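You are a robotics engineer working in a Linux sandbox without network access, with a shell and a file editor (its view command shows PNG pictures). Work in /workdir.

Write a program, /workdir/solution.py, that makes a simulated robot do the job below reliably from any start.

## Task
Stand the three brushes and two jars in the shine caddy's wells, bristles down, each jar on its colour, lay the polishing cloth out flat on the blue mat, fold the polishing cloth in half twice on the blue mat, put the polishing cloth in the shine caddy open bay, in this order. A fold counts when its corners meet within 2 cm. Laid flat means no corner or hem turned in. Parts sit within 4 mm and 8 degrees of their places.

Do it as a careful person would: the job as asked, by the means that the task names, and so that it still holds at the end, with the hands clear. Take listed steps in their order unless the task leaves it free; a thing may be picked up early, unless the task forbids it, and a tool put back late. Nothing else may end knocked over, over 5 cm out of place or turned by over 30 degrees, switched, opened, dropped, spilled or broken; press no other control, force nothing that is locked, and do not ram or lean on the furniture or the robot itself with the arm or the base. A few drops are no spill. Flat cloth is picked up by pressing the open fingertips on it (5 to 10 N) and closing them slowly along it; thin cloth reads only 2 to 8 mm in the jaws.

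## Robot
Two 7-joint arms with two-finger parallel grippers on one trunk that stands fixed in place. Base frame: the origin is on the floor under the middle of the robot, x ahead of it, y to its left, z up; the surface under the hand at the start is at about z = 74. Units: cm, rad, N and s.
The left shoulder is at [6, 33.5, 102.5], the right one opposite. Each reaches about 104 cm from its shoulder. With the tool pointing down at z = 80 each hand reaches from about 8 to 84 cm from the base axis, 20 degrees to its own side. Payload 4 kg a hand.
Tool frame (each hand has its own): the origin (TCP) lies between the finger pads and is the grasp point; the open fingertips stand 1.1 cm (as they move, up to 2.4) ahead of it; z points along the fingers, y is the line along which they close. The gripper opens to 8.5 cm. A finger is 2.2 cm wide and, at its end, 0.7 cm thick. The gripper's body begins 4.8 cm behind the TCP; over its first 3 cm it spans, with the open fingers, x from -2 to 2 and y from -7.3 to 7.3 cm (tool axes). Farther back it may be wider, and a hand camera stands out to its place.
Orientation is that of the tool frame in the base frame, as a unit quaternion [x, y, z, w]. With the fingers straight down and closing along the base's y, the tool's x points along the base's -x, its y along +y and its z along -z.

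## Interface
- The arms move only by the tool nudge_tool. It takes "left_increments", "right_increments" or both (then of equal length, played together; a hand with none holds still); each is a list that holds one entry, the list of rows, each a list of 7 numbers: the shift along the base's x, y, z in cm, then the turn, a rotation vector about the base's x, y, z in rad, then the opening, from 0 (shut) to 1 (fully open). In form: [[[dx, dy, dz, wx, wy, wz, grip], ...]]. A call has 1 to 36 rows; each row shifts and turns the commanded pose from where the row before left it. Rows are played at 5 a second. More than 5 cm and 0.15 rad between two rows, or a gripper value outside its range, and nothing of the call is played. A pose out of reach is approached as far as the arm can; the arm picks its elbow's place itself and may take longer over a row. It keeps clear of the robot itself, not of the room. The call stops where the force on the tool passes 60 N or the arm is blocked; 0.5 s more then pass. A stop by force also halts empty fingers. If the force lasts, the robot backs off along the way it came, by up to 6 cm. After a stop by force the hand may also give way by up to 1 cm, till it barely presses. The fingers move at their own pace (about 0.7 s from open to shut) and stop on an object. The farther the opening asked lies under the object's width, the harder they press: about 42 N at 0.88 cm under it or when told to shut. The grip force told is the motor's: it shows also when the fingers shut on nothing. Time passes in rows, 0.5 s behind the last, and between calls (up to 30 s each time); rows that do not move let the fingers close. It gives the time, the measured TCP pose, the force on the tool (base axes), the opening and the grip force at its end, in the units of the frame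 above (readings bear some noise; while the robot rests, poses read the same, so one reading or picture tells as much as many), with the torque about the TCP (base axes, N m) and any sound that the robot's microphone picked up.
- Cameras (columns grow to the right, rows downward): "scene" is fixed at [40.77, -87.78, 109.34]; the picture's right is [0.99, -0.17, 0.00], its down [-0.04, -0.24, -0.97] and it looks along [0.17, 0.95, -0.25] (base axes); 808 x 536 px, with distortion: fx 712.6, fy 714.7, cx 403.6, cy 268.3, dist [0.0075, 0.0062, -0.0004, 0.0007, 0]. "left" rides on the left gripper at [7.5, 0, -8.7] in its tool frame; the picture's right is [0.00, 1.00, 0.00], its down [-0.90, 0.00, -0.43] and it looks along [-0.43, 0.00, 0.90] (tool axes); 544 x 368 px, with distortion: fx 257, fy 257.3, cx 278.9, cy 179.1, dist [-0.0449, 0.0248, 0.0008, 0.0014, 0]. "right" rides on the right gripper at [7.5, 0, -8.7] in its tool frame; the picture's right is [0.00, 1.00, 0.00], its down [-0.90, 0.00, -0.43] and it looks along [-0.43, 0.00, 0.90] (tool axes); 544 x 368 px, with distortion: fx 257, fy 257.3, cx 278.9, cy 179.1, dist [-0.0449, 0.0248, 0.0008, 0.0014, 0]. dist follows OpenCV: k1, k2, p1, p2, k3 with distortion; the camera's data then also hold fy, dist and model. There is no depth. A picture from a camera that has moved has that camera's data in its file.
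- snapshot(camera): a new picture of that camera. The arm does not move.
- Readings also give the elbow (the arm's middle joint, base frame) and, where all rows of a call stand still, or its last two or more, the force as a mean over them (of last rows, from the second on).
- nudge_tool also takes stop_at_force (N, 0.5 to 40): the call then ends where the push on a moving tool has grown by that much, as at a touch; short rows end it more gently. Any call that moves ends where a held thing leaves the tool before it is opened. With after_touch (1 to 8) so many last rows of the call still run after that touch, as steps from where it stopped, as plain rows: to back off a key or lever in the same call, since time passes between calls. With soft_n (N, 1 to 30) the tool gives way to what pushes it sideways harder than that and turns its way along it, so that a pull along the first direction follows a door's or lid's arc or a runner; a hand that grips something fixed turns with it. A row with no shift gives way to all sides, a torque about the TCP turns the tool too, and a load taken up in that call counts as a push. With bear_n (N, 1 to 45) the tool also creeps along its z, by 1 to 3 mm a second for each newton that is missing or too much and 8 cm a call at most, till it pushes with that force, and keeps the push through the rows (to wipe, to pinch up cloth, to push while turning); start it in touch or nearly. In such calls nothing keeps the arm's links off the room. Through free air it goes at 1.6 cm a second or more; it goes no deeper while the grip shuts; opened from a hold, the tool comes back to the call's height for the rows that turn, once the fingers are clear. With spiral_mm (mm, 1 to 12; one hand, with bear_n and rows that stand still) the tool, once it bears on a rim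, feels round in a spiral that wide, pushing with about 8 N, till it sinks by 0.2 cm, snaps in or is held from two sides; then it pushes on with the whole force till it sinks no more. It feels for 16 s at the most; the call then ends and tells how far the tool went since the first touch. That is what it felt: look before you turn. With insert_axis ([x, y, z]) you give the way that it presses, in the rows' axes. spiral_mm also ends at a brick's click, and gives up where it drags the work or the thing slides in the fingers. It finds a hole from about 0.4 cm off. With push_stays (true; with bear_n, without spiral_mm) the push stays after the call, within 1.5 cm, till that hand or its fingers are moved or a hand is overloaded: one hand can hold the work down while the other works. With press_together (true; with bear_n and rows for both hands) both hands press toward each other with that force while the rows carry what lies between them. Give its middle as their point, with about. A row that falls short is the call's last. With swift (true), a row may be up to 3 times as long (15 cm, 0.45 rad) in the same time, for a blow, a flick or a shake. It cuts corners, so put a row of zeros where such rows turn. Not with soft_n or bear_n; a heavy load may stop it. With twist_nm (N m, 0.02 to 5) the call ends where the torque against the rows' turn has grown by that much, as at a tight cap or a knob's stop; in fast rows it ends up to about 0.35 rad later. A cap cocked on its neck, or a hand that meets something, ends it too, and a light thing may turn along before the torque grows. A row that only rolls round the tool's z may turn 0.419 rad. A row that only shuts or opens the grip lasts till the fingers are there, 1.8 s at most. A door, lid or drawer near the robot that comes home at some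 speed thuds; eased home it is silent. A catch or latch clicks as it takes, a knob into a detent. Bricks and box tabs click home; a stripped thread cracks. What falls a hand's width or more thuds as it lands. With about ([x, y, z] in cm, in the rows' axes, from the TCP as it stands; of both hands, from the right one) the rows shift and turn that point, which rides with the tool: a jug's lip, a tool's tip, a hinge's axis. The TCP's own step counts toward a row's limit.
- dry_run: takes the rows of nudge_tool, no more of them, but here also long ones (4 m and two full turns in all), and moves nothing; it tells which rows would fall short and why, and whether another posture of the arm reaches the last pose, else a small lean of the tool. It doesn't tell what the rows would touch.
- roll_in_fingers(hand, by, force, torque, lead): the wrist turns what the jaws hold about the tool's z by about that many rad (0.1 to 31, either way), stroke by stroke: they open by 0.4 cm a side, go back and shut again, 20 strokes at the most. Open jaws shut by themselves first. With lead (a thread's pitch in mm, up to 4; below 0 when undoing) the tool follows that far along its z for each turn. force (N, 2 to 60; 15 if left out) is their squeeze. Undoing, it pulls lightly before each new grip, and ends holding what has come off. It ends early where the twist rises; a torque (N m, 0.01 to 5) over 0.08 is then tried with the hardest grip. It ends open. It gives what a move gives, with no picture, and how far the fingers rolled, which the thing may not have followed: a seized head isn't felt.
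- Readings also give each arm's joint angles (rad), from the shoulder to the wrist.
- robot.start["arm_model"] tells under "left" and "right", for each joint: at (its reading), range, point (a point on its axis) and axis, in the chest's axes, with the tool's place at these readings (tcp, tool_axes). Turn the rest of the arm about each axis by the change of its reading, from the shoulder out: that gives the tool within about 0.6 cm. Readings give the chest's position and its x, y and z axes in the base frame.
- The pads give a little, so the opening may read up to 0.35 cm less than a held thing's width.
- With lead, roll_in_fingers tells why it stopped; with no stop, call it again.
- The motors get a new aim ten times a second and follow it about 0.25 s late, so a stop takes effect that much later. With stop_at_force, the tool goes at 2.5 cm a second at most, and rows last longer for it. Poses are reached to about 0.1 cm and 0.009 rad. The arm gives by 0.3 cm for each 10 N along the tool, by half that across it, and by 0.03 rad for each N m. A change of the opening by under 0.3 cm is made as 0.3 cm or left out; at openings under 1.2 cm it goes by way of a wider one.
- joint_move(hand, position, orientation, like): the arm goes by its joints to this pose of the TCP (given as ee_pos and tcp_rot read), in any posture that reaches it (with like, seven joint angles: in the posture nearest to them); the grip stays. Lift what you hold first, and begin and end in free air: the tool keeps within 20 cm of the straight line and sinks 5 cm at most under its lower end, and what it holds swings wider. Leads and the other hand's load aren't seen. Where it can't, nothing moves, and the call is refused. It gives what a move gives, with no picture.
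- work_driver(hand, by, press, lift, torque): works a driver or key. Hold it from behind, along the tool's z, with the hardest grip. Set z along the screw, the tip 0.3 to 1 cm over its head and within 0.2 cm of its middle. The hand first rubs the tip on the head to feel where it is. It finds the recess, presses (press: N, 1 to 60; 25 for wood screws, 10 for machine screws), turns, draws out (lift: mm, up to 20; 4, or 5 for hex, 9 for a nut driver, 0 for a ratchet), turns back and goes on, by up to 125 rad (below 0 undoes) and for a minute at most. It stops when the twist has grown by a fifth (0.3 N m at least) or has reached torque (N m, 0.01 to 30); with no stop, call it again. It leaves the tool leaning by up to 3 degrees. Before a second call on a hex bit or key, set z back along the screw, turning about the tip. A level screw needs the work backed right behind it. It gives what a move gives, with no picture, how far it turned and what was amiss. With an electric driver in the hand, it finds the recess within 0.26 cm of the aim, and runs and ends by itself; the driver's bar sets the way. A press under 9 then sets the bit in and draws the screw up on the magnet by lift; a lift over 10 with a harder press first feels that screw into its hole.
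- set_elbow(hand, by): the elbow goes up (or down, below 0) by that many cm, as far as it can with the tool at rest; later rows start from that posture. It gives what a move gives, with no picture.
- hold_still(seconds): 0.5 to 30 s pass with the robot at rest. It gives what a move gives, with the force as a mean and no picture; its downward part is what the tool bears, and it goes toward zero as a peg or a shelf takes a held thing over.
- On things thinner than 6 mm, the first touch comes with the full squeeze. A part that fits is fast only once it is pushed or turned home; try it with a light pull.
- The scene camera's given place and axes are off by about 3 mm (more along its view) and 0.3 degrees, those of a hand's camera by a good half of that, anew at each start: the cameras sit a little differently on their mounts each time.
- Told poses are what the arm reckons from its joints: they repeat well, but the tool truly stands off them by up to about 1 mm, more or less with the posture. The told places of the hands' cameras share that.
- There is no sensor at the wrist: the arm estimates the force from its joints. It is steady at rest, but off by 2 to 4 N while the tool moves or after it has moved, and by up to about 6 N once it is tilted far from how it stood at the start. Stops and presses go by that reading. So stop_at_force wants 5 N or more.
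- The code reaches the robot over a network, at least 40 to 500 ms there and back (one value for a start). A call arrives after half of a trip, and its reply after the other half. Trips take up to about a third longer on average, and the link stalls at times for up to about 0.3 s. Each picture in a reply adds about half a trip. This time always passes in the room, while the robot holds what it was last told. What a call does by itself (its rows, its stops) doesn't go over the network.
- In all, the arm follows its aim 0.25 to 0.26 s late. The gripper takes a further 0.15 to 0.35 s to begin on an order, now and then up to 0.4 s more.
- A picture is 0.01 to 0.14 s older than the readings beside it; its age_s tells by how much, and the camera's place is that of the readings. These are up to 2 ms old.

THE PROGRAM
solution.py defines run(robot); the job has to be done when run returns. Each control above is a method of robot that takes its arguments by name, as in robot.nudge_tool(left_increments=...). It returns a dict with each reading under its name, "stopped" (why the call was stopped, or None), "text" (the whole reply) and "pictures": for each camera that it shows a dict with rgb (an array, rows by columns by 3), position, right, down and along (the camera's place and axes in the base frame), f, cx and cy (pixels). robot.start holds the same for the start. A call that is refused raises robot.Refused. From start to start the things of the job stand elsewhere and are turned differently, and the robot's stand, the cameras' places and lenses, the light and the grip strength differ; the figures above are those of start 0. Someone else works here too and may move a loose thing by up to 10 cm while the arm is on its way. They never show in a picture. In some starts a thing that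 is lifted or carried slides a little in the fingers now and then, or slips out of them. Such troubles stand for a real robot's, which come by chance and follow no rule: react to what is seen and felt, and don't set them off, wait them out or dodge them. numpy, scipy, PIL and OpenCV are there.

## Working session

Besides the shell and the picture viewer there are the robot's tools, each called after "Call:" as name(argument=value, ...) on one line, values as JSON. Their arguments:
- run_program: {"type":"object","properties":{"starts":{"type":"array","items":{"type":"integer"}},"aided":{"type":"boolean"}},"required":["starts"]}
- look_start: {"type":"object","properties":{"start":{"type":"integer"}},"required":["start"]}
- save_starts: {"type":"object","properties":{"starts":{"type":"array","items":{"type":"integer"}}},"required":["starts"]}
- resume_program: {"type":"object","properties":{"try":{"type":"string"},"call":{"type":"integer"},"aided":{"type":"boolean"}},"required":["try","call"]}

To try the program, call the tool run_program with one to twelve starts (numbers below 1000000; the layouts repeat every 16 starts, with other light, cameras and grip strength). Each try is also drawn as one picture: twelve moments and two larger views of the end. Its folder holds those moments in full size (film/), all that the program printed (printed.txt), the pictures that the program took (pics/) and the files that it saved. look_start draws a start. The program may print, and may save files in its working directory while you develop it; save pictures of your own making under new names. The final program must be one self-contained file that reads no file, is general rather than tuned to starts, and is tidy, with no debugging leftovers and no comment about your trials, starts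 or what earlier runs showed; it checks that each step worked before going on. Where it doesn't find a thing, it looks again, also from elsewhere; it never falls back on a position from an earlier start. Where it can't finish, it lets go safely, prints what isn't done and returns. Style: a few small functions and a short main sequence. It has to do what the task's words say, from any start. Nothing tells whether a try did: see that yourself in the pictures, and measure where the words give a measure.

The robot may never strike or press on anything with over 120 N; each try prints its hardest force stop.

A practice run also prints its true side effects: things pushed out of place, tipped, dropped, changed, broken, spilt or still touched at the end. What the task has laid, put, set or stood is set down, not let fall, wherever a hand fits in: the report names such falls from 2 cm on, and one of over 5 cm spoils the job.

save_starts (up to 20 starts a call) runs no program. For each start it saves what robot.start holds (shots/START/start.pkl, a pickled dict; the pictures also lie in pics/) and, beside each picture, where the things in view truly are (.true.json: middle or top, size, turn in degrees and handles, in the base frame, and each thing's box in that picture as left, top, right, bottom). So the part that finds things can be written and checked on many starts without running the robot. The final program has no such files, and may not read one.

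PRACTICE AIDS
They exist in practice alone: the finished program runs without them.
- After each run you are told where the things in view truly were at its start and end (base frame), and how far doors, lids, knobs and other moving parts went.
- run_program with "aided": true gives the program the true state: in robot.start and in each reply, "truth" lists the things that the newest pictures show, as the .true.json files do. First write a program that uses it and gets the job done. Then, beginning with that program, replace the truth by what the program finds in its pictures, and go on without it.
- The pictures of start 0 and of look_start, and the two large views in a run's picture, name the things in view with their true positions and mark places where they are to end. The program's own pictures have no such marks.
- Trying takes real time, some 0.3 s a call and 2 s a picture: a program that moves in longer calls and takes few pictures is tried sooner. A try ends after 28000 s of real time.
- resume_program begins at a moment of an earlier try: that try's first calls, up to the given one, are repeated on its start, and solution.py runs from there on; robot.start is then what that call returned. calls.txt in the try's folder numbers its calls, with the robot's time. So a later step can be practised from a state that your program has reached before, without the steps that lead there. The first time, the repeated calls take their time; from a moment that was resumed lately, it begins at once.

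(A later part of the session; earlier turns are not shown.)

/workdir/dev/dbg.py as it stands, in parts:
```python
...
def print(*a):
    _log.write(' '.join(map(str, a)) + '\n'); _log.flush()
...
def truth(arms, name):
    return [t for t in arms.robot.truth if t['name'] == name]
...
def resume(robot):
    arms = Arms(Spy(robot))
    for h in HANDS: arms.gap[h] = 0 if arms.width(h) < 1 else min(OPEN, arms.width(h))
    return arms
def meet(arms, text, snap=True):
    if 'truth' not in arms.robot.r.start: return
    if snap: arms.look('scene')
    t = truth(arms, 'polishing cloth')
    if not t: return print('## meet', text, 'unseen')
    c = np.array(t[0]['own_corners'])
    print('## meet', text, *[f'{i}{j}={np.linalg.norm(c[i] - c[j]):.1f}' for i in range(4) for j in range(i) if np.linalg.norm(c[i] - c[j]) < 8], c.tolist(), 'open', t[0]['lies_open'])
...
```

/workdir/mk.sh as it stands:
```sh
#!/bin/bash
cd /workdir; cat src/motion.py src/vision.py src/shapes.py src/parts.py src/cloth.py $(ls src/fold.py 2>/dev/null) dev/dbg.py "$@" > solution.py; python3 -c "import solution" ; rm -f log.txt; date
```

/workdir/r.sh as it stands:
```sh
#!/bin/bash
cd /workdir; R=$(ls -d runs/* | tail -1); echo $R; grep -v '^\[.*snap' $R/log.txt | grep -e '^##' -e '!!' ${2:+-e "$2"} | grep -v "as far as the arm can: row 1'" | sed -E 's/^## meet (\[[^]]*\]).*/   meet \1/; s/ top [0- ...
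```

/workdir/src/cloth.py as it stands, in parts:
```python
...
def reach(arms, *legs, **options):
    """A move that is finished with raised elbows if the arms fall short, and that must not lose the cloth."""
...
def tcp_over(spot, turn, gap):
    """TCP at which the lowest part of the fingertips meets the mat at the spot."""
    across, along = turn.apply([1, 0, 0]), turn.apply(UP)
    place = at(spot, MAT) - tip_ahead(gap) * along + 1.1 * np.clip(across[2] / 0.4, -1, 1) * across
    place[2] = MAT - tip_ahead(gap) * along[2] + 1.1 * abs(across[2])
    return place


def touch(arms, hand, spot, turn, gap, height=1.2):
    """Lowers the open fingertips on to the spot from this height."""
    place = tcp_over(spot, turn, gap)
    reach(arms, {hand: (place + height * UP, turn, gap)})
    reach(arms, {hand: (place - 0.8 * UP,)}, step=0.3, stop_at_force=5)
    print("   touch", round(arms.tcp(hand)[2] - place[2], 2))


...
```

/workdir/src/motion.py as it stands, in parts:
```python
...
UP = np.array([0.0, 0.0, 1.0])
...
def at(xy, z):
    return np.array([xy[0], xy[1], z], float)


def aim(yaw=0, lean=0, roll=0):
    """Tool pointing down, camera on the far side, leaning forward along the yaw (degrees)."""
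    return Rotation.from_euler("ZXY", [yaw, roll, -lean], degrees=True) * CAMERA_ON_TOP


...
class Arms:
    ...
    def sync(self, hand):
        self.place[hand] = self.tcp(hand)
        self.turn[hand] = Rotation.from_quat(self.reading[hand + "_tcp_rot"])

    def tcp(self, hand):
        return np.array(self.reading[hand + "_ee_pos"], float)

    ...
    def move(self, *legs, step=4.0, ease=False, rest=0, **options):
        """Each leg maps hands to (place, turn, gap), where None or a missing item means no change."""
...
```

```bash
cd /workdir; for r in $(ls -d runs/0[3-7]* | grep -v -e '^runs/03[0-4]'); do n=$(grep -c '^## meet' $r/log.txt 2>/dev/null); if [ "$n" != "0" ] && [ -n "$n" ]; then echo "$(basename $r): $(grep '^## meet' $r/log.txt | sed -E 's/\[\[.*//; s/## meet //' | grep '=' | grep -v -e round -e ironed -e look| tr '\n' ';' | cut -c1-330)"; fi; done | tail -42
```

```text
061_start5: hang1 21=3.0 30=3.7 ;f1 21=2.7 30=1.8 ;hems 21=2.7 30=1.8 ;took2 21=3.1 30=2.4 ;hang 10=7.7 30=7.6 32=4.4 ;f2 10=5.3 20=7.9 30=5.8 32=2.8 ;f2p 10=5.3 30=5.7 32=3.0 ;hang 21=7.6 32=4.5 ;f3 21=7.6 32=2.7 ;f3p 21=7.4 32=2.5 ;
061_start6: hang1 21=1.5 30=1.6 ;f1 21=0.7 30=1.2 ;hems 21=0.7 30=1.2 ;hems 21=0.7 30=1.0 ;took2 21=0.4 30=1.0 ;hang 10=1.8 20=1.7 21=1.0 30=1.4 31=2.2 32=2.1 ;f2 10=1.3 20=0.7 21=1.0 30=1.7 31=1.8 32=2.1 ;f2p 10=1.4 20=0.9 21=1.3 30=1.4 31=1.4 32=2.0 ;hang 10=1.9 20=1.4 21=1.0 30=1.1 31=1.8 32=1.9 ;f3 10=1.4 20=0.7 21=1.0 30=1.4 31=1.3 32=
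061_start7: hang1 21=3.4 30=3.0 ;f1 21=2.1 30=2.7 ;
061_start8: hang1 21=1.9 30=2.7 ;f1 21=1.3 30=2.6 ;
062_start11: landed 21=2.7 30=2.7 ;opened 21=3.9 30=2.6 ;f1 21=3.7 30=1.1 ;f1p 21=4.6 30=1.8 ;
063_start10: hang1 21=2.4 30=0.9 ;f1 21=1.7 30=1.2 ;hems 21=1.7 30=1.2 ;hems 21=1.7 30=1.2 ;took2 21=1.8 30=1.4 ;hang 10=4.0 20=7.4 21=5.8 30=5.6 31=5.7 32=3.4 ;f2 10=3.0 20=5.5 21=4.3 30=4.7 31=4.4 32=2.8 ;f2p 10=3.1 20=5.8 21=4.3 30=4.5 31=4.3 32=2.7 ;
063_start11: 
063_start12: hang1 21=0.7 30=2.9 ;f1 21=0.4 30=2.1 ;hems 21=0.4 30=2.1 ;hems 21=0.5 30=2.0 ;hems 21=0.5 30=2.1 ;took2 21=1.5 30=1.8 ;hang 10=0.7 32=6.1 ;f2 10=0.6 ;f2p 10=2.6 ;
063_start13: hang1 21=1.4 30=5.4 ;f1 21=1.0 30=0.7 ;hems 21=1.0 30=0.7 ;hems 21=1.0 30=0.6 ;hems 21=1.0 30=0.7 ;took2 21=1.3 30=0.5 ;hang 10=2.9 20=3.2 21=1.8 30=2.2 31=1.4 32=1.5 ;f2 10=2.8 20=0.6 21=2.3 30=0.8 31=3.1 32=1.1 ;f2p 10=3.1 20=0.8 21=2.3 30=0.8 31=3.2 32=1.2 ;
063_start14: hang1 21=2.3 30=2.9 ;f1 21=0.8 30=1.3 ;hems 21=0.8 30=1.3 ;hems 21=1.0 30=1.4 ;hems 21=1.0 30=1.4 ;took2 21=1.3 30=1.7 ;hang 10=6.6 32=5.3 ;f2 10=4.6 32=4.1 ;f2p 10=4.7 32=4.2 ;
063_start2: hang1 21=3.5 30=2.3 ;f1 21=1.2 30=2.3 ;hems 21=1.2 30=2.3 ;hems 21=1.3 30=2.3 ;hems 21=1.3 30=2.3 ;took2 21=2.2 30=2.4 ;hang 10=1.5 ;f2 10=1.3 32=7.9 ;f2p 10=2.7 32=7.7 ;
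063_start3: 
063_start4: hang1 21=6.2 30=2.1 ;f1 21=2.3 30=0.8 ;hems 21=2.3 30=0.8 ;hems 21=2.5 30=0.8 ;hems 21=2.7 30=0.7 ;took2 21=3.7 30=1.1 ;hang 10=5.5 32=2.1 ;f2 10=4.7 21=6.9 31=7.0 32=1.7 ;f2p 10=4.6 21=5.1 31=5.7 32=1.7 ;
063_start5: hang1 21=1.8 30=0.5 ;f1 21=0.6 30=0.7 ;hems 21=0.6 30=0.7 ;hems 21=0.7 30=0.6 ;hems 21=0.8 30=0.7 ;took2 21=0.8 30=0.6 ;hang 10=2.4 20=2.1 21=1.3 30=1.1 31=2.5 32=1.6 ;f2 10=2.0 20=1.0 21=1.8 30=1.1 31=2.2 32=1.3 ;f2p 10=2.2 20=0.9 21=1.9 30=0.9 31=2.4 32=1.1 ;
063_start6: hang1 21=1.3 30=0.9 ;f1 21=0.2 30=0.5 ;hems 21=0.2 30=0.5 ;hems 21=0.2 30=0.6 ;took2 21=0.2 30=0.7 ;hang 10=1.4 20=2.7 21=1.6 30=0.9 31=1.3 32=2.4 ;f2 10=0.9 20=0.9 21=0.3 30=1.0 31=1.5 32=1.5 ;f2p 10=0.5 20=0.4 21=0.2 30=1.0 31=1.4 32=1.4 ;
063_start7: 
063_start8: hang1 21=2.6 30=0.2 ;f1 21=2.0 30=0.4 ;hems 21=2.0 30=0.4 ;hems 21=2.1 30=0.3 ;hems 21=2.3 30=0.4 ;took2 21=3.0 30=0.3 ;hang 10=6.0 20=6.0 21=2.9 30=2.2 31=6.0 32=5.5 ;f2 10=4.0 20=1.2 21=4.8 30=1.8 31=4.8 32=1.0 ;f2p 10=4.0 20=1.4 21=4.9 30=1.9 31=4.9 32=0.8 ;
064_start11: hang1 21=0.9 30=1.1 ;f1 21=0.1 30=0.2 ;hems 21=0.1 30=0.2 ;end 21=0.4 30=0.4 ;
065_start11: hang1 21=0.9 30=0.5 ;f1 21=0.2 30=0.6 ;pulled 21=0.2 30=0.7 ;pulled 21=0.4 30=0.9 ;took2 21=0.5 30=1.1 ;hang 10=3.3 20=3.3 21=0.9 30=2.1 31=3.4 32=3.0 ;laid old 10=2.2 20=2.6 21=0.8 30=1.6 31=2.1 32=2.4 ;hang 10=1.3 20=1.5 21=0.6 30=1.7 31=2.1 32=1.8 ;laid comb 10=1.3 20=2.0 21=1.1 30=1.6 31=1.0 32=0.7 ;hang 10=1.4 20=1.7 21=0.9
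066_start18: 
066_start19: hang1 21=1.0 30=4.6 ;f1 21=1.2 30=2.7 ;took2 21=1.3 30=2.9 ;hang 10=3.2 31=5.5 32=3.2 ;laid35 10=1.7 32=1.9 ;hang 10=3.2 32=1.4 ;laid10 10=2.0 32=1.0 ;hang 10=3.1 32=0.9 ;laid22 10=1.7 32=0.7 ;f2 10=1.8 32=0.7 ;hang 10=2.6 32=0.9 ;laid8 10=2.3 32=1.0 ;moved 10=2.3 32=1.0 ;
066_start20: 
066_start21: 
066_start22: hang1 21=3.1 30=2.2 ;f1 21=1.8 30=1.0 ;took2 21=1.8 30=0.7 ;hang 10=5.5 20=2.6 21=3.3 30=0.7 31=5.0 32=2.0 ;laid10 10=3.5 20=2.0 21=2.3 30=1.2 31=3.0 32=1.0 ;hang 10=5.2 20=2.9 21=2.7 30=0.9 31=4.4 32=2.0 ;laid22 10=3.4 20=1.8 21=2.5 30=1.1 31=2.9 32=0.9 ;hang 10=5.6 20=2.3 21=3.6 30=0.5 31=5.2 32=1.8 ;laid35 10=3.5 20=1.6 21=2.
066_start23: last 30=2.8 ;
066_start24: hang1 21=0.9 30=0.9 ;f1 21=0.6 30=0.9 ;took2 21=1.6 30=0.8 ;hang 10=3.1 20=5.4 21=7.9 30=6.8 32=2.3 ;laid22 10=2.9 20=6.4 30=7.8 32=2.2 ;hang 10=3.0 20=6.5 30=7.9 32=1.8 ;laid35 10=2.9 20=7.0 32=1.8 ;hang 10=2.9 20=6.7 30=7.9 32=1.5 ;laid10 10=2.5 20=7.1 32=1.8 ;f2 10=2.5 20=7.0 32=1.9 ;hang 10=3.8 32=0.6 ;laid8 10=0.5 20=7.4 21
066_start26: 
066_start27: last 10=6.7 ;
066_start28: last 20=2.7 31=7.8 ;
066_start29: 
066_start30: 
067_start11: hang1 21=1.4 30=0.4 ;laid1 21=0.2 30=0.4 ;slid 21=0.2 30=0.4 ;f1 21=0.5 30=0.4 ;
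068_start11: hang1 21=2.7 30=0.5 ;laid1 21=0.4 30=0.4 ;slid 21=0.2 30=0.4 ;f1 21=0.5 30=0.4 ;gripped 21=1.0 30=0.4 ;hang2 30=5.3 ;half 30=3.9 ;back 20=5.5 30=4.0 32=5.2 ;down 20=4.4 30=4.0 32=1.4 ;free 20=4.6 30=4.0 32=1.2 ;f2 20=4.6 30=4.0 32=1.2 ;
069_start11: laid 21=0.4 30=0.4 ;f1 21=0.2 30=0.5 ;
070_start11: laid 21=0.4 30=0.4 ;f1 21=0.2 30=0.4 ;gripped 21=0.1 30=0.4 ;hang2 21=0.2 30=0.2 ;half 21=0.2 30=2.3 ;back 10=7.9 20=8.0 21=0.1 30=2.3 31=6.5 32=6.5 ;down 10=2.9 20=3.0 21=0.2 30=2.3 31=2.8 32=2.7 ;free 10=1.4 20=1.4 21=0.2 30=2.3 31=2.6 32=2.4 ;f2 10=1.4 20=1.4 21=0.2 30=2.3 31=2.6 32=2.4 ;
071_start11: comb 21=0.2 30=0.5 ;half 21=0.3 30=0.3 ;down 10=2.0 20=2.1 21=0.2 30=0.2 31=2.2 32=2.3 ;f2 10=0.5 20=0.9 21=0.5 30=0.3 31=0.5 32=0.9 ;pushed 10=0.4 20=0.8 21=0.4 30=0.3 31=0.5 32=0.8 ;
072_start11: half 21=0.1 30=0.4 ;down 10=4.1 20=3.8 21=0.3 30=0.2 31=3.9 32=3.6 ;open 10=1.5 20=1.4 21=0.3 30=0.2 31=1.4 32=1.3 ;f2 10=1.5 20=1.4 21=0.3 30=0.2 31=1.4 32=1.3 ;scooped 10=1.5 20=1.2 21=0.6 30=0.2 31=1.3 32=1.1 ;hang3 10=4.9 20=3.3 21=2.1 30=2.2 31=3.7 32=1.7 ;down3 10=2.8 20=2.6 21=0.4 30=1.4 31=1.4 32=1.3 ;moved 10=2.9 20=2.5
073_start11: f2 10=1.5 20=1.4 21=0.3 30=0.2 31=1.4 32=1.3 ;dragged 10=1.4 20=1.1 21=0.6 30=0.2 31=1.3 32=1.0 ;dragged 10=1.4 20=1.1 21=0.6 30=0.2 31=1.3 32=0.9 ;dragged 10=1.5 20=1.1 21=0.8 30=0.2 31=1.3 32=0.9 ;patted 10=1.3 20=0.9 21=0.8 30=0.2 31=1.2 32=0.7 ;
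074_start11: hang1 21=2.0 30=1.4 ;f1 21=1.3 30=2.7 ;
075_start11: down 10=2.5 32=1.9 ;folded 10=0.7 32=0.4 ;turned 32=5.8 ;slid 32=5.5 ;slid 32=5.3 ;slid 32=5.2 ;slid 32=5.3 ;
076_start11: start 10=0.7 32=0.4 ;dragged 10=2.4 32=2.8 ;dragged 10=2.1 32=2.4 ;dragged 10=4.0 32=4.3 ;dragged 10=4.0 32=4.5 ;dragged 10=4.6 32=6.0 ;dragged 10=4.7 32=5.6 ;dragged 10=5.8 32=6.2 ;
077_start11: start 10=1.5 20=1.4 21=0.3 30=0.2 31=1.4 32=1.3 ;slid 10=3.6 20=1.4 21=3.3 30=0.4 31=3.3 32=1.1 ;slid 10=4.5 20=1.8 21=3.6 30=1.0 31=3.5 32=1.3 ;slid 10=4.5 20=1.8 21=3.5 30=1.1 31=3.4 32=1.3 ;gripped 10=4.6 20=1.7 21=3.7 30=1.0 31=3.6 32=1.3 ;
```

```bash
cd /workdir; cat dev/fold_v5.py | sed -n 1,200p
```

```text
# ---------------------------------------------------------------- folding the cloth and putting it away

def show_box(cloth, what):
    frame = cloth.frame()
    sides = np.linalg.norm(frame - np.roll(frame, -1, 0), axis=1)
    print("## box", what, frame.mean(0).round(1), sides.round(1), cloth.distance(frame).round(1), np.round(sorted(cv2.minAreaRect(cloth.outline.astype(np.float32))[1]), 1), round(area(cloth.outline)))


def fold_lengthwise(arms, mat, cloth):
    """Lifts the flat cloth by the middles of its short edges and lays it down doubled, the crease on the right."""
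    far_left, near_left, near_right, far_right = cloth.frame()
    far, near = (far_left + far_right) / 2, (near_left + near_right) / 2
    along = unit(far - near)
    reach(arms, {"left": park("left", mat)})
    for hand, spot, lean in (("right", near + 0.9 * along, 25), ("left", far - 2.4 * along, 38)):
        turn = aim(bearing(along), lean)
        over = tcp_over(spot, turn, 3.2)
        arms.raise_elbows([hand])
        reach(arms, {hand: (over + [-2, 5 * SIDE[hand], 10], turn, 3.2)}, {hand: (over + 3 * UP,)})
        if not any(pinch(arms, hand, spot, turn, 3.2, press, least=0.145) for press in (0.25, 0.4)):
            raise Failed("the cloth's edge could not be pinched")
        if hand == "right":
            reach(arms, {hand: tips_at(fingertips(arms, hand) + 0.5 * UP, aim(0, 25, 25))})
    span = held_span(arms)

    def line(aside, height):
        return pair(mat.above(-0.7, aside, height), span, aim(0, 40), aim(0, 25, 25), 0)

    reach(arms, line(0, 14), step=2)
    reach(arms, line(9, 14), ease=True, rest=4, step=1.5)
    meet(arms, "hang1")
    reach(arms, line(8, 11.5), line(4, 9.6), line(-1.5, 4.6), line(-4.5, 2.2), line(-6, 1.3), step=1.5)
    arms.move({hand: (None, None, 2.5) for hand in HANDS}, rest=1)
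    reach(arms, {hand: (arms.place[hand] + [0, -1, 4],) for hand in HANDS},
          {hand: (arms.place[hand] + [-4, 12 * SIDE[hand], 12],) for hand in HANDS})


def rim_near(cloth, spot, outward, half=1.5):
    """The point of the outline that lies level with the spot."""
    depth, aside = ((cloth.rims - spot) @ axes_of([0, 0, 0, bearing(outward)]).T).T
    depth = depth[(np.abs(aside) < half) & (np.abs(depth) < 3)]
    if not len(depth):
        raise Failed("the cloth's edge is not where it was")
    return spot + np.median(depth) * outward


def look_at_hems(arms, mat, hem, inward):
    """Where the doubled cloth's outline passes the spot, and how far inside it the upper layer's hem shows."""
    turn = aim(bearing(inward), 38)
    reach(arms, {"left": (tcp_over(hem - 3 * inward, turn, 6) + 5 * UP, turn, 7)})
    picture = arms.look("left")
    cloth, along, depths = Cloth(picture, mat, MAT + 0.2), heading(bearing(inward) + 90), np.arange(-0.5, 3, 0.05)
    rim = np.array([rim_near(cloth, hem + aside * along, -inward, 0.3) for aside in np.linspace(-2, 2, 21)])
    grid = rim[:, None] + depths[:, None] * inward
    shade = np.log(sample(picture, np.dstack([grid, 0 * grid[..., 0] + MAT + 0.25]))[..., 1] + 10.0)
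    steps = cv2.dilate(np.roll(shade, -2, 1) - np.roll(shade, 2, 1), np.ones((1, 3))).mean(0) * ((depths > 0.28) & (depths < 2.8))
    print("## hand hems", (rim.mean(0) - hem).round(2), depths[steps.argmax()].round(2), steps.max().round(3), np.median(steps).round(3))
    return rim.mean(0), depths[steps.argmax()] * (steps.max() > np.median(steps) + 0.03)


def pinch_layers(arms, hand, edge, inward, lean, depth, meanwhile):
    """Raises a ridge at the very edge of the cloth, then pinches it farther in; True if the fingers hold it."""
    turn = aim(bearing(inward), lean)
    reach(arms, {hand: (tcp_over(edge, turn, 3.4) + 4 * UP, turn, 3.4)})
    touch(arms, hand, edge, turn, 3.4, 2)
    place = arms.place[hand]
    arms.move({hand: (place - 0.25 * UP,)}, {hand: (None, None, 1.3)}, {hand: ()}, {hand: (place + 0.25 * UP,), **meanwhile},
              {hand: ()}, {hand: (place + at(depth * inward, 0.25),)}, {hand: (None, None, 0)}, rest=1, step=0.6)
    print("## w", hand[0], arms.width(hand))
    if not holds_cloth(arms, hand, 0.145):
        arms.move({hand: (place, None, 4)}, {hand: (place + 3 * UP,)}, rest=1)
    return holds_cloth(arms, hand)


def take_both_hems(arms, mat, hem, crease):
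    """The right hand draws the upper layer back a little, so that the left one gets hold of the lower layer too."""
    inward = unit(crease - hem)
    turn = aim(bearing(-inward), 45)
    reach(arms, {"right": (tcp_over(crease, turn, 3.4) + 5 * UP, turn, 3.4)})
    touch(arms, "right", crease - 3 * inward, turn, 3.4, 2)
    pulled = np.zeros(2)
    for _ in range(7):
        hem, strip = look_at_hems(arms, mat, hem, inward)
        if strip > 0.42:
            break
        pulled += 0.45 * inward
        reach(arms, {"right": (arms.place["right"] + at(0.45 * inward, 0),)}, step=0.3, rest=1)
    depth = 0.5 + max(strip - np.linalg.norm(pulled), 0.2)
    if not pinch_layers(arms, "left", hem + 0.15 * inward, inward, 28, depth, {"right": (arms.place["right"] + at(-pulled, 0.2),)}):
        raise Failed("the hems could not be pinched")
    reach(arms, {"right": (arms.place["right"] + 2 * UP,)}, {"right": (arms.place["right"] + at(3 * inward, 6),)})


def lay_packet(arms, place, yaw, path):
    """Lets the cloth hang from the crease held and draws it along a path of (ahead, height, tilt) to the place."""
    span = held_span(arms)

    def pose(ahead, height, least):
        poses = [facing(place + at(ahead * heading(yaw), height), span, tilt, 32, yaw + 90) for tilt in range(least, 56)]
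        return next((pose for pose in poses if all(reaches(hand, *pose[hand]) for hand in HANDS)), poses[-1])

    start = (fingertips(arms, "left") + fingertips(arms, "right")) / 2
    reach(arms, facing(at(start + [6 * (start[0] < 63), 0, 0], place[2] + 19.5), span, 15, 32), step=2)
    reach(arms, pose(*path[0]), ease=True, rest=4, step=2)
    meet(arms, "hang")
    reach(arms, *[pose(*point) for point in path[1:]], step=1.5)
    meet(arms, f"laid{path[-1][2]}")


def leave_packet(arms):
    arms.move({hand: (None, None, 2.6) for hand in HANDS}, rest=1)
    reach(arms, {hand: (arms.place[hand] - 4 * arms.turn[hand].apply(UP) + UP,) for hand in HANDS},
          {hand: (arms.place[hand] + [-4, 6 * SIDE[hand], 14],) for hand in HANDS})


def fold_crosswise(arms, mat, cloth):
    """Lifts the doubled cloth by its middle line and lays it down in four, the new crease towards the robot."""
    frame = cloth.frame()
    leftward = heading(bearing(frame[0] + frame[3] - frame[1] - frame[2]) + 90)
    hem, crease = (rim_near(cloth, frame.mean(0) + 6.4 * side * leftward, side * leftward) for side in (1, -1))
    arms.raise_elbows()
    take_both_hems(arms, mat, hem, crease)
    crease = rim_near(Cloth(arms.look("right"), mat, MAT + 0.4), crease, -leftward)
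    if not any(pinch_layers(arms, "right", crease + inset * leftward, leftward, 38, 0.4, {}) for inset in (0.3, 0.6, 0.9)):
        raise Failed("the crease could not be pinched")
    meet(arms, "took2")
    for t in TILTS:
        lay_packet(arms, mat.above(-13.5, 0, 0), 0, [(24, 19.5, 30), (24, 16.3, 30), (18, 14.3, 30), (13, 11.8, 30),
                                                     (5.5, 5.8, max(t, 22)), (2, 2.8, t), (0, 1.3 + t / 50, t)])
    leave_packet(arms)


INTO_BAY = [(15, 19.5, 15), (15, 15.5, 15), (11.5, 12.8, 20), (5, 5.8, 20), (1.8, 2.7, 10), (0, 1.5, 8)]
TILTS = [25]


def take_crease(arms, hand, crease, inward, turn):
    """Pins all layers with one fingertip and sweeps their crease up against it with the other."""
    touch(arms, hand, crease + 0.5 * inward, turn, 3, 3)
    place = arms.place[hand] - 0.2 * UP
    arms.move(*[{hand: (place + at((3 - gap) / 2 * inward, 0), None, gap)} for gap in np.linspace(3, 1.4, 4)],
              {hand: (place + at(1.25 * inward, 0), None, 0)}, rest=2)
    print("## w", hand[0], arms.width(hand))
    reach(arms, {hand: (arms.place[hand] + 0.5 * UP,)})


def take_packet(arms, mat, cloth):
    """Takes the folded cloth by the two ends of its near crease."""
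    near_left, near_right = cloth.frame()[1:3]
    leftward = unit(near_left - near_right)
    inward = heading(bearing(leftward) - 90)
    spots = {"left": near_left - 1.3 * leftward, "right": near_right + 1.3 * leftward}
    turns = {hand: aim(bearing(-SIDE[hand] * leftward), 30, 6 * SIDE[hand]) for hand in HANDS}
    reach(arms, {hand: (tcp_over(spots[hand], turns[hand], 6) + at(3 * SIDE[hand] * leftward, 5), turns[hand], 6) for hand in HANDS})
    arms.raise_elbows()
    for hand in HANDS:
        take_crease(arms, hand, rim_near(Cloth(arms.look(hand), mat, MAT + 0.7), spots[hand], -inward), inward, turns[hand])
```

```bash
cd /workdir; for f in 33 34 36; do echo "--- e$f"; cat dev/e$f.py; done; grep -e 'meet' -e 'drag' runs/076_start11/log.txt | cut -c1-220 | head -20; grep -E '^\[' runs/076_start11/log.txt | grep -v snap | cut -c1-110 | sed -n 1,40p
```

```text
--- e33
EDGE = 48.7
LEANS = {'left': 48, 'right': 22}
def flat(x, ys, height, tilt, gap=None, hands=HANDS, leans=None):
    leans = leans or LEANS
    return {hand: (*tips_at(np.array([x - 0.4 * (hand == 'left') * (leans is LEANS), ys[hand], MAT + height]), aim(-90 * SIDE[hand], leans[hand], tilt * SIDE[hand])), gap) for hand in hands}
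MAT_ = Mat([70.8, 3.0], 21.0)
def scoop(arms, hand, crease, inward, turn, gap, depth):
    touch(arms, hand, crease + (depth - gap / 2) * inward, turn, gap, 3)
    place = arms.place[hand] - 0.15 * UP
    along = turn.apply(UP)
    arms.move(*[{hand: (place + at((gap - g) / 2 * inward, 0) + (tip_ahead(gap) - tip_ahead(g)) * along, None, g)} for g in np.linspace(gap, 1.4, 6)],
              {hand: (place + at((gap / 2 - 0.25) * inward, 0), None, 0)}, rest=2)
    print("## w", hand[0], arms.width(hand))
    reach(arms, {hand: (arms.place[hand] + 0.5 * UP,)})
def transfer(arms, mat, cloth, gap, depth, name):
    near_left, near_right = cloth.frame()[1:3]
    leftward = unit(near_left - near_right)
    inward = heading(bearing(leftward) - 90)
    spots = {"left": near_left - 1.2 * leftward, "right": near_right + 1.2 * leftward}
    turns = {hand: aim(bearing(-SIDE[hand] * leftward), 30, 7 * SIDE[hand]) for hand in HANDS}
    reach(arms, {hand: (tcp_over(spots[hand], turns[hand], 6) + at(3 * SIDE[hand] * leftward, 5), turns[hand], 6) for hand in HANDS})
    for hand in HANDS:
        scoop(arms, hand, rim_near(Cloth(arms.look(hand), mat, MAT + 0.7), spots[hand], -inward), inward, turns[hand], gap, depth)
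    meet(arms, 'scooped')
    ys = {hand: fingertips(arms, hand)[1] for hand in HANDS}
    L = {'left': 30, 'right': 30}
    x = fingertips(arms, 'left')[0]
    x0 = 55
    reach(arms, flat(x + 3, ys, 8, 15, leans=L), flat(x0 + 15, ys, 17.5, 15, leans=L), step=2, rest=4)
    meet(arms, 'hang3')
    reach(arms, *[flat(x0 + a, ys, h, t, leans=L) for a, h, t in ((15, 13.5, 15), (12, 11.5, 20), (6, 5.8, 30), (2.5, 1.9, 40))], step=1.2, rest=1)
    meet(arms, 'down3')
    arms.move({hand: (None, None, 1.8) for hand in HANDS}, rest=1)
    reach(arms, flat(x0 - 0.5, ys, 3.5, 40, leans=L), step=1)
    reach(arms, flat(x0, {hand: ys[hand] + 5 * SIDE[hand] for hand in HANDS}, 14, 15, leans=L))
    return see(arms, mat, name)
def run(robot):
    arms = resume(robot)
    mat = MAT_
    arms.camera_shift = {'left': 0.08, 'right': 0.02}
    ys = {hand: fingertips(arms, hand)[1] for hand in HANDS}
    reach(arms, flat(48.5, ys, 7, 60), flat(48.3, ys, 15.5, 40), step=1.5, rest=2)
    meet(arms, 'half'); arms.look('left'); arms.look('right')
    c = np.array(truth(arms, 'polishing cloth')[0]['own_corners']); c = c[np.argsort(c[:, 2])]
    X = c[:2, 0].mean(); dy = c[:2, 1].mean() - c[2:, 1].mean()
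    ys = {hand: ys[hand] + dy for hand in HANDS}
    reach(arms, flat(X - 15, ys, 12.5, 30), flat(X - 10, ys, 9.5, 15), flat(X - 5.5, ys, 5.5, 0), flat(X - 1.6, ys, 2.0, -5), step=1.2, rest=1)
    meet(arms, 'down')
    arms.move({hand: (None, None, 2.0) for hand in HANDS}, rest=1)
    reach(arms, flat(X + 1, ys, 2.4, -5), step=1)
    meet(arms, 'open')
    reach(arms, flat(X, {hand: ys[hand] + 5 * SIDE[hand] for hand in HANDS}, 14, 10))
    cloth = see(arms, mat, 'f2')
    cloth = transfer(arms, mat, cloth, 4, 2.8, 'moved')
    cloth = transfer(arms, mat, cloth, 4, 2.8, 'moved')
--- e34
EDGE = 48.7
MAT_ = Mat([70.8, 3.0], 21.0)
def drag(arms, hand, start, shift, press, gap=8.0, lean=5):
    turn = aim(0, lean)
    reach(arms, {hand: (tcp_over(start, turn, gap) + 5 * UP, turn, gap)})
    touch(arms, hand, start, turn, gap, 2.5)
    reach(arms, {hand: (arms.place[hand] - press * UP,)}, rest=1)
    print('## force', arms.force(hand))
    if np.any(shift):
        reach(arms, {hand: (arms.place[hand] + at(shift, 0),)}, step=0.6, rest=1)
        print('## force', arms.force(hand))
    reach(arms, {hand: (arms.place[hand] + at([0, 0], 6),)})
def run(robot):
    arms = resume(robot)
    mat = MAT_
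    arms.camera_shift = {'left': 0.08, 'right': 0.02}
    cloth = see(arms, mat, 'f2')
    for inset, press in ((2.5, 0.3), (2.5, 0.0), (1.3, 0.5)):
        f = cloth.frame()
        drag(arms, 'left', (f[1] + f[2]) / 2 + [inset, 0], [-2.5, 0], press)
        cloth = see(arms, mat, 'dragged')
    f = cloth.frame()
    drag(arms, 'left', (f[0] + f[3]) / 2 + [-1.6, 1.5], [0, 0], 0.1)
    cloth = see(arms, mat, 'patted')
--- e36
def drag(arms, hand, start, shift, press, gap=8.0, lean=5, step=0.6):
    turn = aim(0, lean)
    reach(arms, {hand: (tcp_over(start, turn, gap) + 5 * UP, turn, gap)})
    touch(arms, hand, start, turn, gap, 2.5)
    reach(arms, {hand: (arms.place[hand] - press * UP,)}, {hand: (arms.place[hand] + at(shift, -press),)}, step=step, rest=1)
    print('## force', press, shift, arms.force(hand))
    reach(arms, {hand: (arms.place[hand] + at([0, 0], 6),)})
    meet(arms, 'dragged')
def run(robot):
    arms = resume(robot)
    meet(arms, 'start')
    for press, shift, where, step in ((0.0, -2.5, 3.8, 0.6), (0.0, 2.5, 13, 0.6), (0.5, -2.5, 3.8, 0.6), (0.5, 2.5, 13, 0.6), (-0.1, -2.5, 3.8, 0.6), (0.1, 2.5, 13, 0.2), (0.1, -2.5, 3.8, 0.2)):
        c = np.array(truth(arms, 'polishing cloth')[0]['own_corners'])
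        y = c[:, 1].mean() if np.ptp(c[:, 1]) > 10 else c[:, 1].mean() - 6
        drag(arms, 'left', np.array([c[:, 0].max() + where, y]), [shift * (1 if c[0, 0] > 50 or shift > 0 else 0.3), 0], press, step=step)
## meet start 10=0.7 32=0.4 [[54.8, -8.9, 74.2], [54.4, -9.5, 74.3], [55.1, 15.9, 75.2], [55.4, 16.0, 75.0]] open 0.51
## meet dragged 10=2.4 32=2.8 [[54.8, -8.9, 74.2], [52.5, -9.7, 74.3], [52.7, 16.1, 74.2], [55.4, 16.1, 74.8]] open 0.55
## meet dragged 10=2.1 32=2.4 [[54.9, -8.6, 74.2], [52.8, -9.0, 74.2], [54.2, 16.4, 74.2], [56.5, 16.4, 74.8]] open 0.54
## meet dragged 10=4.0 32=4.3 [[54.6, -8.6, 74.2], [50.6, -9.0, 74.1], [52.0, 16.7, 74.2], [56.3, 16.5, 74.8]] open 0.56
## meet dragged 10=4.0 32=4.5 [[56.5, -8.4, 74.2], [52.5, -8.7, 74.2], [54.3, 16.7, 74.2], [58.8, 16.5, 74.7]] open 0.56
## meet dragged 10=4.6 32=6.0 [[56.5, -8.4, 74.2], [52.0, -9.2, 74.2], [52.8, 16.5, 74.2], [58.8, 16.5, 74.8]] open 0.58
## meet dragged 10=4.7 32=5.6 [[58.6, -8.3, 74.2], [54.0, -9.0, 74.2], [55.1, 16.5, 74.2], [60.7, 16.4, 74.8]] open 0.59
## meet dragged 10=5.8 32=6.2 [[58.6, -8.3, 74.2], [52.9, -9.1, 74.3], [54.3, 16.6, 74.2], [60.4, 16.4, 75.3]] open 0.57
[2] t=226.3/3 l p=[59.29, 3.38, 80.38] a=[0, 5, 0] f=[1.1, -0.5, -0.5] gap=8.0 e=[35, 18, 129] q=[0.5, 0.9, -0
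[3] t=227.1/4 l p=[59.32, 3.39, 78.02] a=[0, 5, 0] f=[0.1, 1.9, -1.5] gap=8.0 e=[36, 18, 128] q=[0.5, 0.9, -0.
[4] t=229.6/8 STOP l p=[59.37, 3.35, 75.71] a=[0, 5, 0] f=[1.3, 0.8, 1.4] gap=8.0 e=[37, 17, 126] q=[0.5, 1.0,
[5] t=231.6/15 l p=[56.84, 3.37, 75.72] a=[0, 5, 0] f=[3.4, 1.2, 2.3] gap=8.0 e=[35, 17, 128] q=[0.5, 0.9, -0.
[6] t=232.5/18 l p=[56.75, 3.37, 81.65] a=[0, 5, 0] f=[1.3, 0.5, -1.8] gap=8.0 e=[33, 18, 131] q=[0.5, 0.8, -0
[8] t=233.9/21 l p=[68.51, 3.49, 80.42] a=[0, 5, 0] f=[0.1, 0.2, 0.5] gap=8.0 e=[40, 18, 122] q=[0.4, 1.1, -0.
[9] t=234.8/21 l p=[68.42, 3.48, 77.86] a=[0, 5, 0] f=[0.8, 0.5, -0.4] gap=8.0 e=[40, 18, 121] q=[0.4, 1.1, -0
[10] t=237.3/27 STOP l p=[68.54, 3.45, 75.71] a=[0, 5, 0] f=[2.7, -0.3, 2.1] gap=8.0 e=[41, 17, 120] q=[0.4, 1
[11] t=239.3/34 l p=[70.96, 3.4, 75.73] a=[0, 5, 0] f=[0.7, 0.1, -0.3] gap=8.0 e=[42, 17, 117] q=[0.4, 1.2, -0
[12] t=240.2/36 l p=[71.01, 3.44, 81.78] a=[0, 5, 0] f=[1.7, 0.3, 0.3] gap=8.0 e=[41, 18, 120] q=[0.4, 1.1, -0
[14] t=241.6/38 l p=[60.33, 3.83, 80.52] a=[0, 5, 0] f=[0.5, -0.8, 0.4] gap=8.0 e=[36, 18, 129] q=[0.5, 0.9, -
[15] t=242.4/39 l p=[60.41, 3.78, 78.05] a=[0, 5, 0] f=[1.8, -0.3, 0.0] gap=8.0 e=[36, 18, 127] q=[0.5, 0.9, -
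[16] t=245.0/43 STOP l p=[60.42, 3.79, 75.68] a=[0, 5, 0] f=[0.6, 0.8, 0.2] gap=8.0 e=[37, 17, 126] q=[0.5, 1.
[17] t=246.9/50 l p=[58.24, 3.81, 75.67] a=[0, 6, 0] f=[4.4, 1.4, 6.1] gap=8.04 e=[36, 17, 127] q=[0.5, 0.9, -
[18] t=247.9/53 l p=[57.83, 3.85, 81.2] a=[0, 5, 0] f=[1.2, -0.7, 0.2] gap=8.0 e=[34, 18, 130] q=[0.5, 0.8, -0
[20] t=249.1/55 l p=[69.35, 3.94, 80.4] a=[0, 5, 0] f=[0.8, -1.3, -0.8] gap=8.0 e=[40, 18, 121] q=[0.4, 1.1, -
[21] t=250.0/56 l p=[69.35, 4.0, 77.84] a=[0, 5, 0] f=[0.9, 0.1, -2.4] gap=8.0 e=[41, 18, 120] q=[0.4, 1.1, -0
[22] t=252.5/61 STOP l p=[69.36, 3.92, 75.72] a=[0, 5, 0] f=[0.9, -1.5, 1.1] gap=8.0 e=[41, 17, 119] q=[0.4, 1
[23] t=254.4/67 l p=[71.75, 3.81, 75.61] a=[0, 5, 0] f=[-2.1, 0.0, 6.4] gap=8.08 e=[42, 17, 116] q=[0.4, 1.2, 
[24] t=255.4/70 l p=[71.92, 3.96, 81.21] a=[0, 5, 0] f=[1.7, -0.4, -0.8] gap=8.0 e=[42, 18, 119] q=[0.4, 1.2, 
[26] t=256.8/73 l p=[62.78, 4.01, 80.4] a=[0, 5, 0] f=[1.0, -0.9, -1.6] gap=8.0 e=[37, 18, 127] q=[0.5, 0.9, -
[27] t=257.7/74 l p=[62.76, 4.03, 77.91] a=[0, 5, 0] f=[0.3, -1.0, -1.0] gap=8.0 e=[37, 18, 126] q=[0.5, 1.0, 
[28] t=260.2/80 STOP l p=[62.82, 3.97, 75.68] a=[0, 5, 0] f=[1.6, -0.2, 0.7] gap=8.0 e=[38, 17, 125] q=[0.5, 1
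[29] t=262.1/89 l p=[60.32, 4.0, 75.79] a=[0, 5, 0] f=[1.7, -1.5, -1.7] gap=8.0 e=[37, 17, 126] q=[0.5, 1.0, -
[30] t=263.1/92 l p=[60.24, 4.04, 81.74] a=[0, 5, 0] f=[1.5, -0.8, -1.2] gap=8.0 e=[35, 18, 129] q=[0.5, 0.9, 
[32] t=264.4/94 l p=[71.88, 3.92, 80.41] a=[0, 5, 0] f=[0.6, -0.5, -2.0] gap=8.0 e=[42, 18, 118] q=[0.4, 1.2, 
[33] t=265.3/95 l p=[71.89, 3.91, 77.96] a=[0, 5, 0] f=[1.5, -0.5, -1.2] gap=8.0 e=[42, 17, 117] q=[0.4, 1.2, 
[34] t=267.9/100 STOP l p=[71.92, 3.91, 75.65] a=[0, 5, 0] f=[-0.1, 0.4, 0.3] gap=8.0 e=[42, 17, 116] q=[0.4, 
[35] t=271.4/110 l p=[74.29, 3.94, 75.63] a=[0, 5, 0] f=[0.5, -0.4, 1.5] gap=8.0 e=[44, 17, 112] q=[0.4, 1.3, 
[36] t=272.3/113 l p=[74.33, 3.92, 81.51] a=[0, 5, 0] f=[-0.3, -0.3, -1.2] gap=8.0 e=[43, 17, 114] q=[0.4, 1.3
[38] t=274.5/115 l p=[64.64, 3.87, 80.43] a=[0, 5, 0] f=[2.0, 0.6, -0.1] gap=8.0 e=[38, 18, 126] q=[0.5, 1.0, 
[39] t=276.0/116 l p=[64.56, 3.83, 77.98] a=[0, 5, 0] f=[3.3, -0.7, -1.0] gap=8.0 e=[38, 17, 125] q=[0.5, 1.0,
[40] t=278.6/120 STOP l p=[64.6, 3.9, 75.69] a=[0, 5, 0] f=[0.7, -0.8, 0.3] gap=8.0 e=[39, 17, 123] q=[0.5, 1.
[41] t=282.1/131 l p=[62.19, 3.88, 75.67] a=[0, 5, 0] f=[2.5, -1.4, 3.3] gap=8.0 e=[38, 17, 125] q=[0.5, 1.0, 
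[42] t=283.1/133 l p=[62.02, 3.87, 81.51] a=[0, 5, 0] f=[2.0, 0.3, -2.0] gap=8.0 e=[36, 18, 128] q=[0.5, 0.9, 
```

```bash
cd /workdir; cat > dev/e38.py <<'EOF'
def drag(arms, hand, start, shift, force, gap=8.0, lean=5, step=0.6):
    turn = aim(0, lean)
    reach(arms, {hand: (tcp_over(start, turn, gap) + 5 * UP, turn, gap)})
    touch(arms, hand, start, turn, gap, 2.5)
    arms.move({hand: ()}, rest=6, bear_n=force); arms.sync(hand)
    print('## force', force, arms.force(hand), arms.tcp(hand))
    arms.move({hand: (arms.place[hand] + at(shift, 0),)}, step=step, rest=1, bear_n=force); arms.sync(hand)
    print('## force', force, shift, arms.force(hand), arms.tcp(hand))
    reach(arms, {hand: (arms.place[hand] + at([0, 0], 6),)}, step=1)
    meet(arms, 'dragged')
def run(robot):
    arms = resume(robot)
    meet(arms, 'start')
    for force, gap in ((15, 8), (30, 8), (20, 0.1), (35, 0.1)):
        c = np.array(truth(arms, 'polishing cloth')[0]['own_corners'])
        y = c[:, 1].mean() + 6.2 * np.sign(3 - c[:, 1].mean())
        drag(arms, 'left', np.array([c[:, 0].min() - 3, y]), [2.0, 0], force, gap, 8)
EOF
./mk.sh dev/e38.py; grep meet runs/072_start11/log.txt | cut -c1-200
```

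```text
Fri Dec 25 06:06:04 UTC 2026
## meet half 21=0.1 30=0.4 [[72.5, 8.5, 74.2], [47.0, 7.6, 90.8], [47.1, 7.7, 90.8], [72.3, 8.3, 74.5]] open 0.39
## meet down 10=4.1 20=3.8 21=0.3 30=0.2 31=3.9 32=3.6 [[72.5, 8.5, 74.2], [70.6, 8.3, 77.8], [70.7, 8.4, 77.5], [72.5, 8.4, 74.4]] open 0.25
## meet open 10=1.5 20=1.4 21=0.3 30=0.2 31=1.4 32=1.3 [[72.5, 8.5, 74.2], [72.8, 8.9, 75.6], [73.0, 8.9, 75.4], [72.4, 8.4, 74.4]] open 0.26
## meet f2 10=1.5 20=1.4 21=0.3 30=0.2 31=1.4 32=1.3 [[72.5, 8.5, 74.2], [72.8, 8.9, 75.6], [73.0, 8.9, 75.4], [72.4, 8.4, 74.4]] open 0.26
## meet scooped 10=1.5 20=1.2 21=0.6 30=0.2 31=1.3 32=1.1 [[72.6, 8.5, 74.2], [72.4, 9.2, 75.5], [72.8, 9.3, 75.1], [72.5, 8.5, 74.4]] open 0.2
## meet hang3 10=4.9 20=3.3 21=2.1 30=2.2 31=3.7 32=1.7 [[69.2, 6.6, 76.3], [71.8, 9.6, 79.2], [70.0, 9.2, 78.1], [68.7, 8.1, 77.9]] open 0.07
## meet down3 10=2.8 20=2.6 21=0.4 30=1.4 31=1.4 32=1.3 [[69.5, 6.5, 74.2], [69.7, 9.2, 74.8], [69.8, 9.1, 74.4], [69.5, 7.9, 74.2]] open 0.21
## meet moved 10=2.9 20=2.5 21=0.5 30=1.4 31=1.5 32=1.2 [[69.5, 6.5, 74.2], [69.6, 9.3, 74.8], [69.8, 9.0, 74.5], [69.5, 7.9, 74.2]] open 0.24
## meet scooped 10=2.9 20=2.4 21=1.0 30=1.2 31=1.8 32=1.3 [[69.6, 6.5, 74.2], [69.3, 9.2, 75.1], [70.1, 8.8, 74.7], [69.6, 7.7, 74.2]] open 0.21
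## meet hang3 10=4.8 20=3.0 21=2.0 30=0.6 31=4.4 32=2.6 [[69.8, 6.5, 76.4], [71.9, 9.1, 79.9], [71.5, 8.2, 78.2], [70.2, 6.5, 76.8]] open 0.06
## meet down3 10=3.0 20=2.2 21=1.4 30=1.2 31=3.5 32=2.3 [[70.3, 6.3, 74.2], [69.7, 9.1, 75.0], [70.9, 8.4, 74.6], [71.5, 6.2, 74.2]] open 0.23
## meet moved 10=2.9 20=2.2 21=1.5 30=1.2 31=3.4 32=2.3 [[70.3, 6.3, 74.2], [69.7, 9.0, 75.1], [70.9, 8.4, 74.5], [71.5, 6.2, 74.2]] open 0.25
```

Call:
resume_program(try="072_start11", call=142, aided=true)

```text
start 11: the program ran to its end; ended at 303 s after 29 calls; force stops 0; side effects: none; picture: runs/078_start11/film.png
truly, at the start (base frame, cm): black cream jar middle [65.2, -23.6, 76.9], turned 0.0 degrees; brown cream jar middle [57.4, -23.6, 76.9], turned 0.0 degrees; dauber brush middle [71.8, -23.3, 78.7], turned -90.0 degrees; dauber brush middle [71.8, -31.3, 78.7], turned -90.0 degrees; shine brush middle [61.2, -31.3, 76.8], turned 0.0 degrees; polishing cloth middle [78.1, -6.7, 76.0], its own corners [[73.6, 1.4, 74.2], [69.3, -7.6, 74.5], [84.9, -9.7, 74.2], [84.1, 0.9, 74.3]], 24% lying open; blue mat top [70.8, 3.0, 74.1], turned -90.0 degrees; shine caddy open bay top [64.3, -27.3, 74.8], turned 0.0 degrees; navy cream jar middle [57.3, 26.3, 76.1], turned -90.0 degrees; thumb nut middle [55.8, -41.2, 74.7], turned -90.0 degrees; suede brush middle [68.3, 26.3, 76.0], turned -2.0 degrees; spacer middle [55.8, -46.8, 75.7], turned -90.0 degrees; thumb nut middle [62.0, -41.2, 74.7], turned -90.0 degrees; spacer middle [62.0, -46.8, 75.7], turned -90.0 degrees; sole brush middle [56.3, -56.5, 76.0], turned -88.0 degrees; thumb nut middle [68.2, -41.2, 74.7], turned -90.0 degrees
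truly, at the end (base frame, cm): black cream jar middle [65.2, -23.6, 76.9], turned 0.0 degrees; brown cream jar middle [57.4, -23.6, 76.9], turned 0.0 degrees; dauber brush middle [71.8, -23.3, 78.7], turned -90.0 degrees; dauber brush middle [71.8, -31.3, 78.7], turned -90.0 degrees; shine brush middle [61.2, -31.3, 76.8], turned 0.0 degrees; polishing cloth middle [70.5, 2.7, 74.7], its own corners [[74.9, 9.3, 74.2], [79.0, 10.4, 74.4], [78.0, 10.6, 74.2], [75.9, 9.3, 74.2]], 28% lying open; blue mat top [70.8, 3.0, 74.1], turned -90.0 degrees; shine caddy open bay top [64.3, -27.3, 74.8], turned 0.0 degrees; shiny stud middle [95.4, 4.8, 90.8], turned -90.0 degrees; football boot middle [98.3, 6.1, 82.0], turned -90.0 degrees; suede brush middle [68.3, 26.3, 76.0], turned -2.0 degrees; lace box middle [81.0, 26.3, 75.3], turned 2.0 degrees; shiny stud middle [95.3, -17.0, 76.7], turned -90.0 degrees; shiny stud middle [100.9, -1.2, 90.8], turned -90.0 degrees; navy cream jar middle [57.3, 26.3, 76.1], turned -90.0 degrees; shine caddy middle [71.0, -27.3, 75.4], turned 0.0 degrees
```

```bash
cd /workdir; ./r.sh 30; grep -E '^\[' runs/078_start11/log.txt | grep -v snap | cut -c1-100 | sed -n 1,12p
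```

```text
runs/078_start11
## meet start 10=1.5 20=1.4 21=0.3 30=0.2 31=1.4 32=1.3 [[72.5, 8.5, 74.2], [72.8, 8.9, 75.6], [73.0, 8.9, 75.4], [72.4, 8.4, 74.4]] open 0.26
## force 15 [-5.5  2.9 14.4] [69.93  2.27 75.72]
## force 15 [2.0, 0] [-5.6  1.1 11.7] [71.81  2.1  75.5 ]
   !! [stopped in row 5 (left hand): the held thing left the tool; the commanded pose is now the measured one]
## meet dragged 10=1.6 20=1.4 21=0.6 30=0.5 31=1.2 32=1.1 [[73.6, 8.0, 74.2], [74.6, 8.9, 75.1], [74.8, 8.7, 74.6], [73.8, 8.4, 74.3]] open 0.25
## force 30 [-5.2  4.4 26.7] [71.4   2.13 75.58]
## force 30 [2.0, 0] [-0.1 -0.1  7.7] [73.49  2.17 73.33]
   !! [stopped in row 5 (left hand): the held thing left the tool; the commanded pose is now the measured one]
## meet dragged 10=2.6 20=2.7 21=0.4 30=1.2 31=1.5 32=1.5 [[74.5, 7.1, 74.2], [77.0, 6.5, 74.5], [77.0, 6.2, 74.2], [75.5, 6.5, 74.2]] open 0.22
## force 20 [-7.2  3.8 19.2] [71.77  0.25 76.88]
## force 20 [2.0, 0] [-7.6  0.3 18.2] [73.72  0.01 76.9 ]
## meet dragged 10=2.9 20=2.7 21=0.5 30=1.1 31=1.9 32=1.6 [[74.8, 8.6, 74.2], [77.6, 9.0, 74.7], [77.5, 8.7, 74.3], [75.9, 8.4, 74.2]] open 0.25
## force 35 [-11.    5.1  33.7] [72.41  2.31 76.84]
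## force 35 [2.0, 0] [-13.4   2.1  32.9] [74.13  1.98 76.87]
## meet dragged 10=4.2 20=3.4 21=1.0 30=1.0 31=3.3 32=2.5 [[74.9, 9.3, 74.2], [79.0, 10.4, 74.4], [78.0, 10.6, 74.2], [75.9, 9.3, 74.2]] open 0.28
[2] t=262.0/3 l p=[69.66, 2.36, 80.47] a=[0, 8, 0] f=[1.1, -1.7, -1.6] gap=8.04 e=[41, 19, 122] q=[0
[3] t=262.9/3 l p=[69.62, 2.43, 77.86] a=[0, 8, 0] f=[0.3, 0.2, -1.2] gap=8.04 e=[41, 19, 120] q=[0.
[4] t=265.4/7 STOP l p=[69.72, 2.35, 75.91] a=[0, 8, 0] f=[1.0, 0.1, 0.8] gap=8.04 e=[42, 19, 119] q
[5] t=267.3/12 l p=[69.93, 2.27, 75.72] a=[0, 8, 0] f=[-5.5, 2.9, 14.4] gap=8.16 e=[42, 19, 119] q=[
[6] t=268.9/18 l p=[71.81, 2.1, 75.5] a=[0, 8, 0] f=[-5.6, 1.1, 11.7] gap=8.28 e=[43, 18, 117] q=[0.
[7] t=270.3/21 STOP l p=[71.93, 2.45, 78.61] a=[0, 8, 0] f=[1.4, 0.8, -0.9] gap=7.92 e=[42, 19, 118]
[9] t=271.2/23 l p=[70.75, 2.33, 80.33] a=[0, 8, 0] f=[1.9, -0.2, -2.2] gap=7.92 e=[41, 19, 120] q=[
[10] t=272.7/24 l p=[70.8, 2.29, 77.85] a=[0, 8, 0] f=[1.7, 1.1, -1.6] gap=7.92 e=[42, 19, 119] q=[0
[11] t=275.0/28 STOP l p=[70.82, 2.25, 75.95] a=[0, 8, 0] f=[2.6, -0.1, 1.7] gap=7.96 e=[42, 18, 118
[12] t=277.5/36 l p=[71.4, 2.13, 75.58] a=[0, 8, 0] f=[-5.2, 4.4, 26.7] gap=8.36 e=[42, 18, 118] q=[
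[13] t=279.7/44 l p=[73.49, 2.17, 73.33] a=[0, 8, 0] f=[-0.1, -0.1, 7.7] gap=8.72 e=[44, 18, 114] q=
[14] t=281.2/48 STOP l p=[73.21, 2.28, 77.41] a=[0, 8, 0] f=[1.0, 0.3, 0.0] gap=8.04 e=[43, 18, 116]
```

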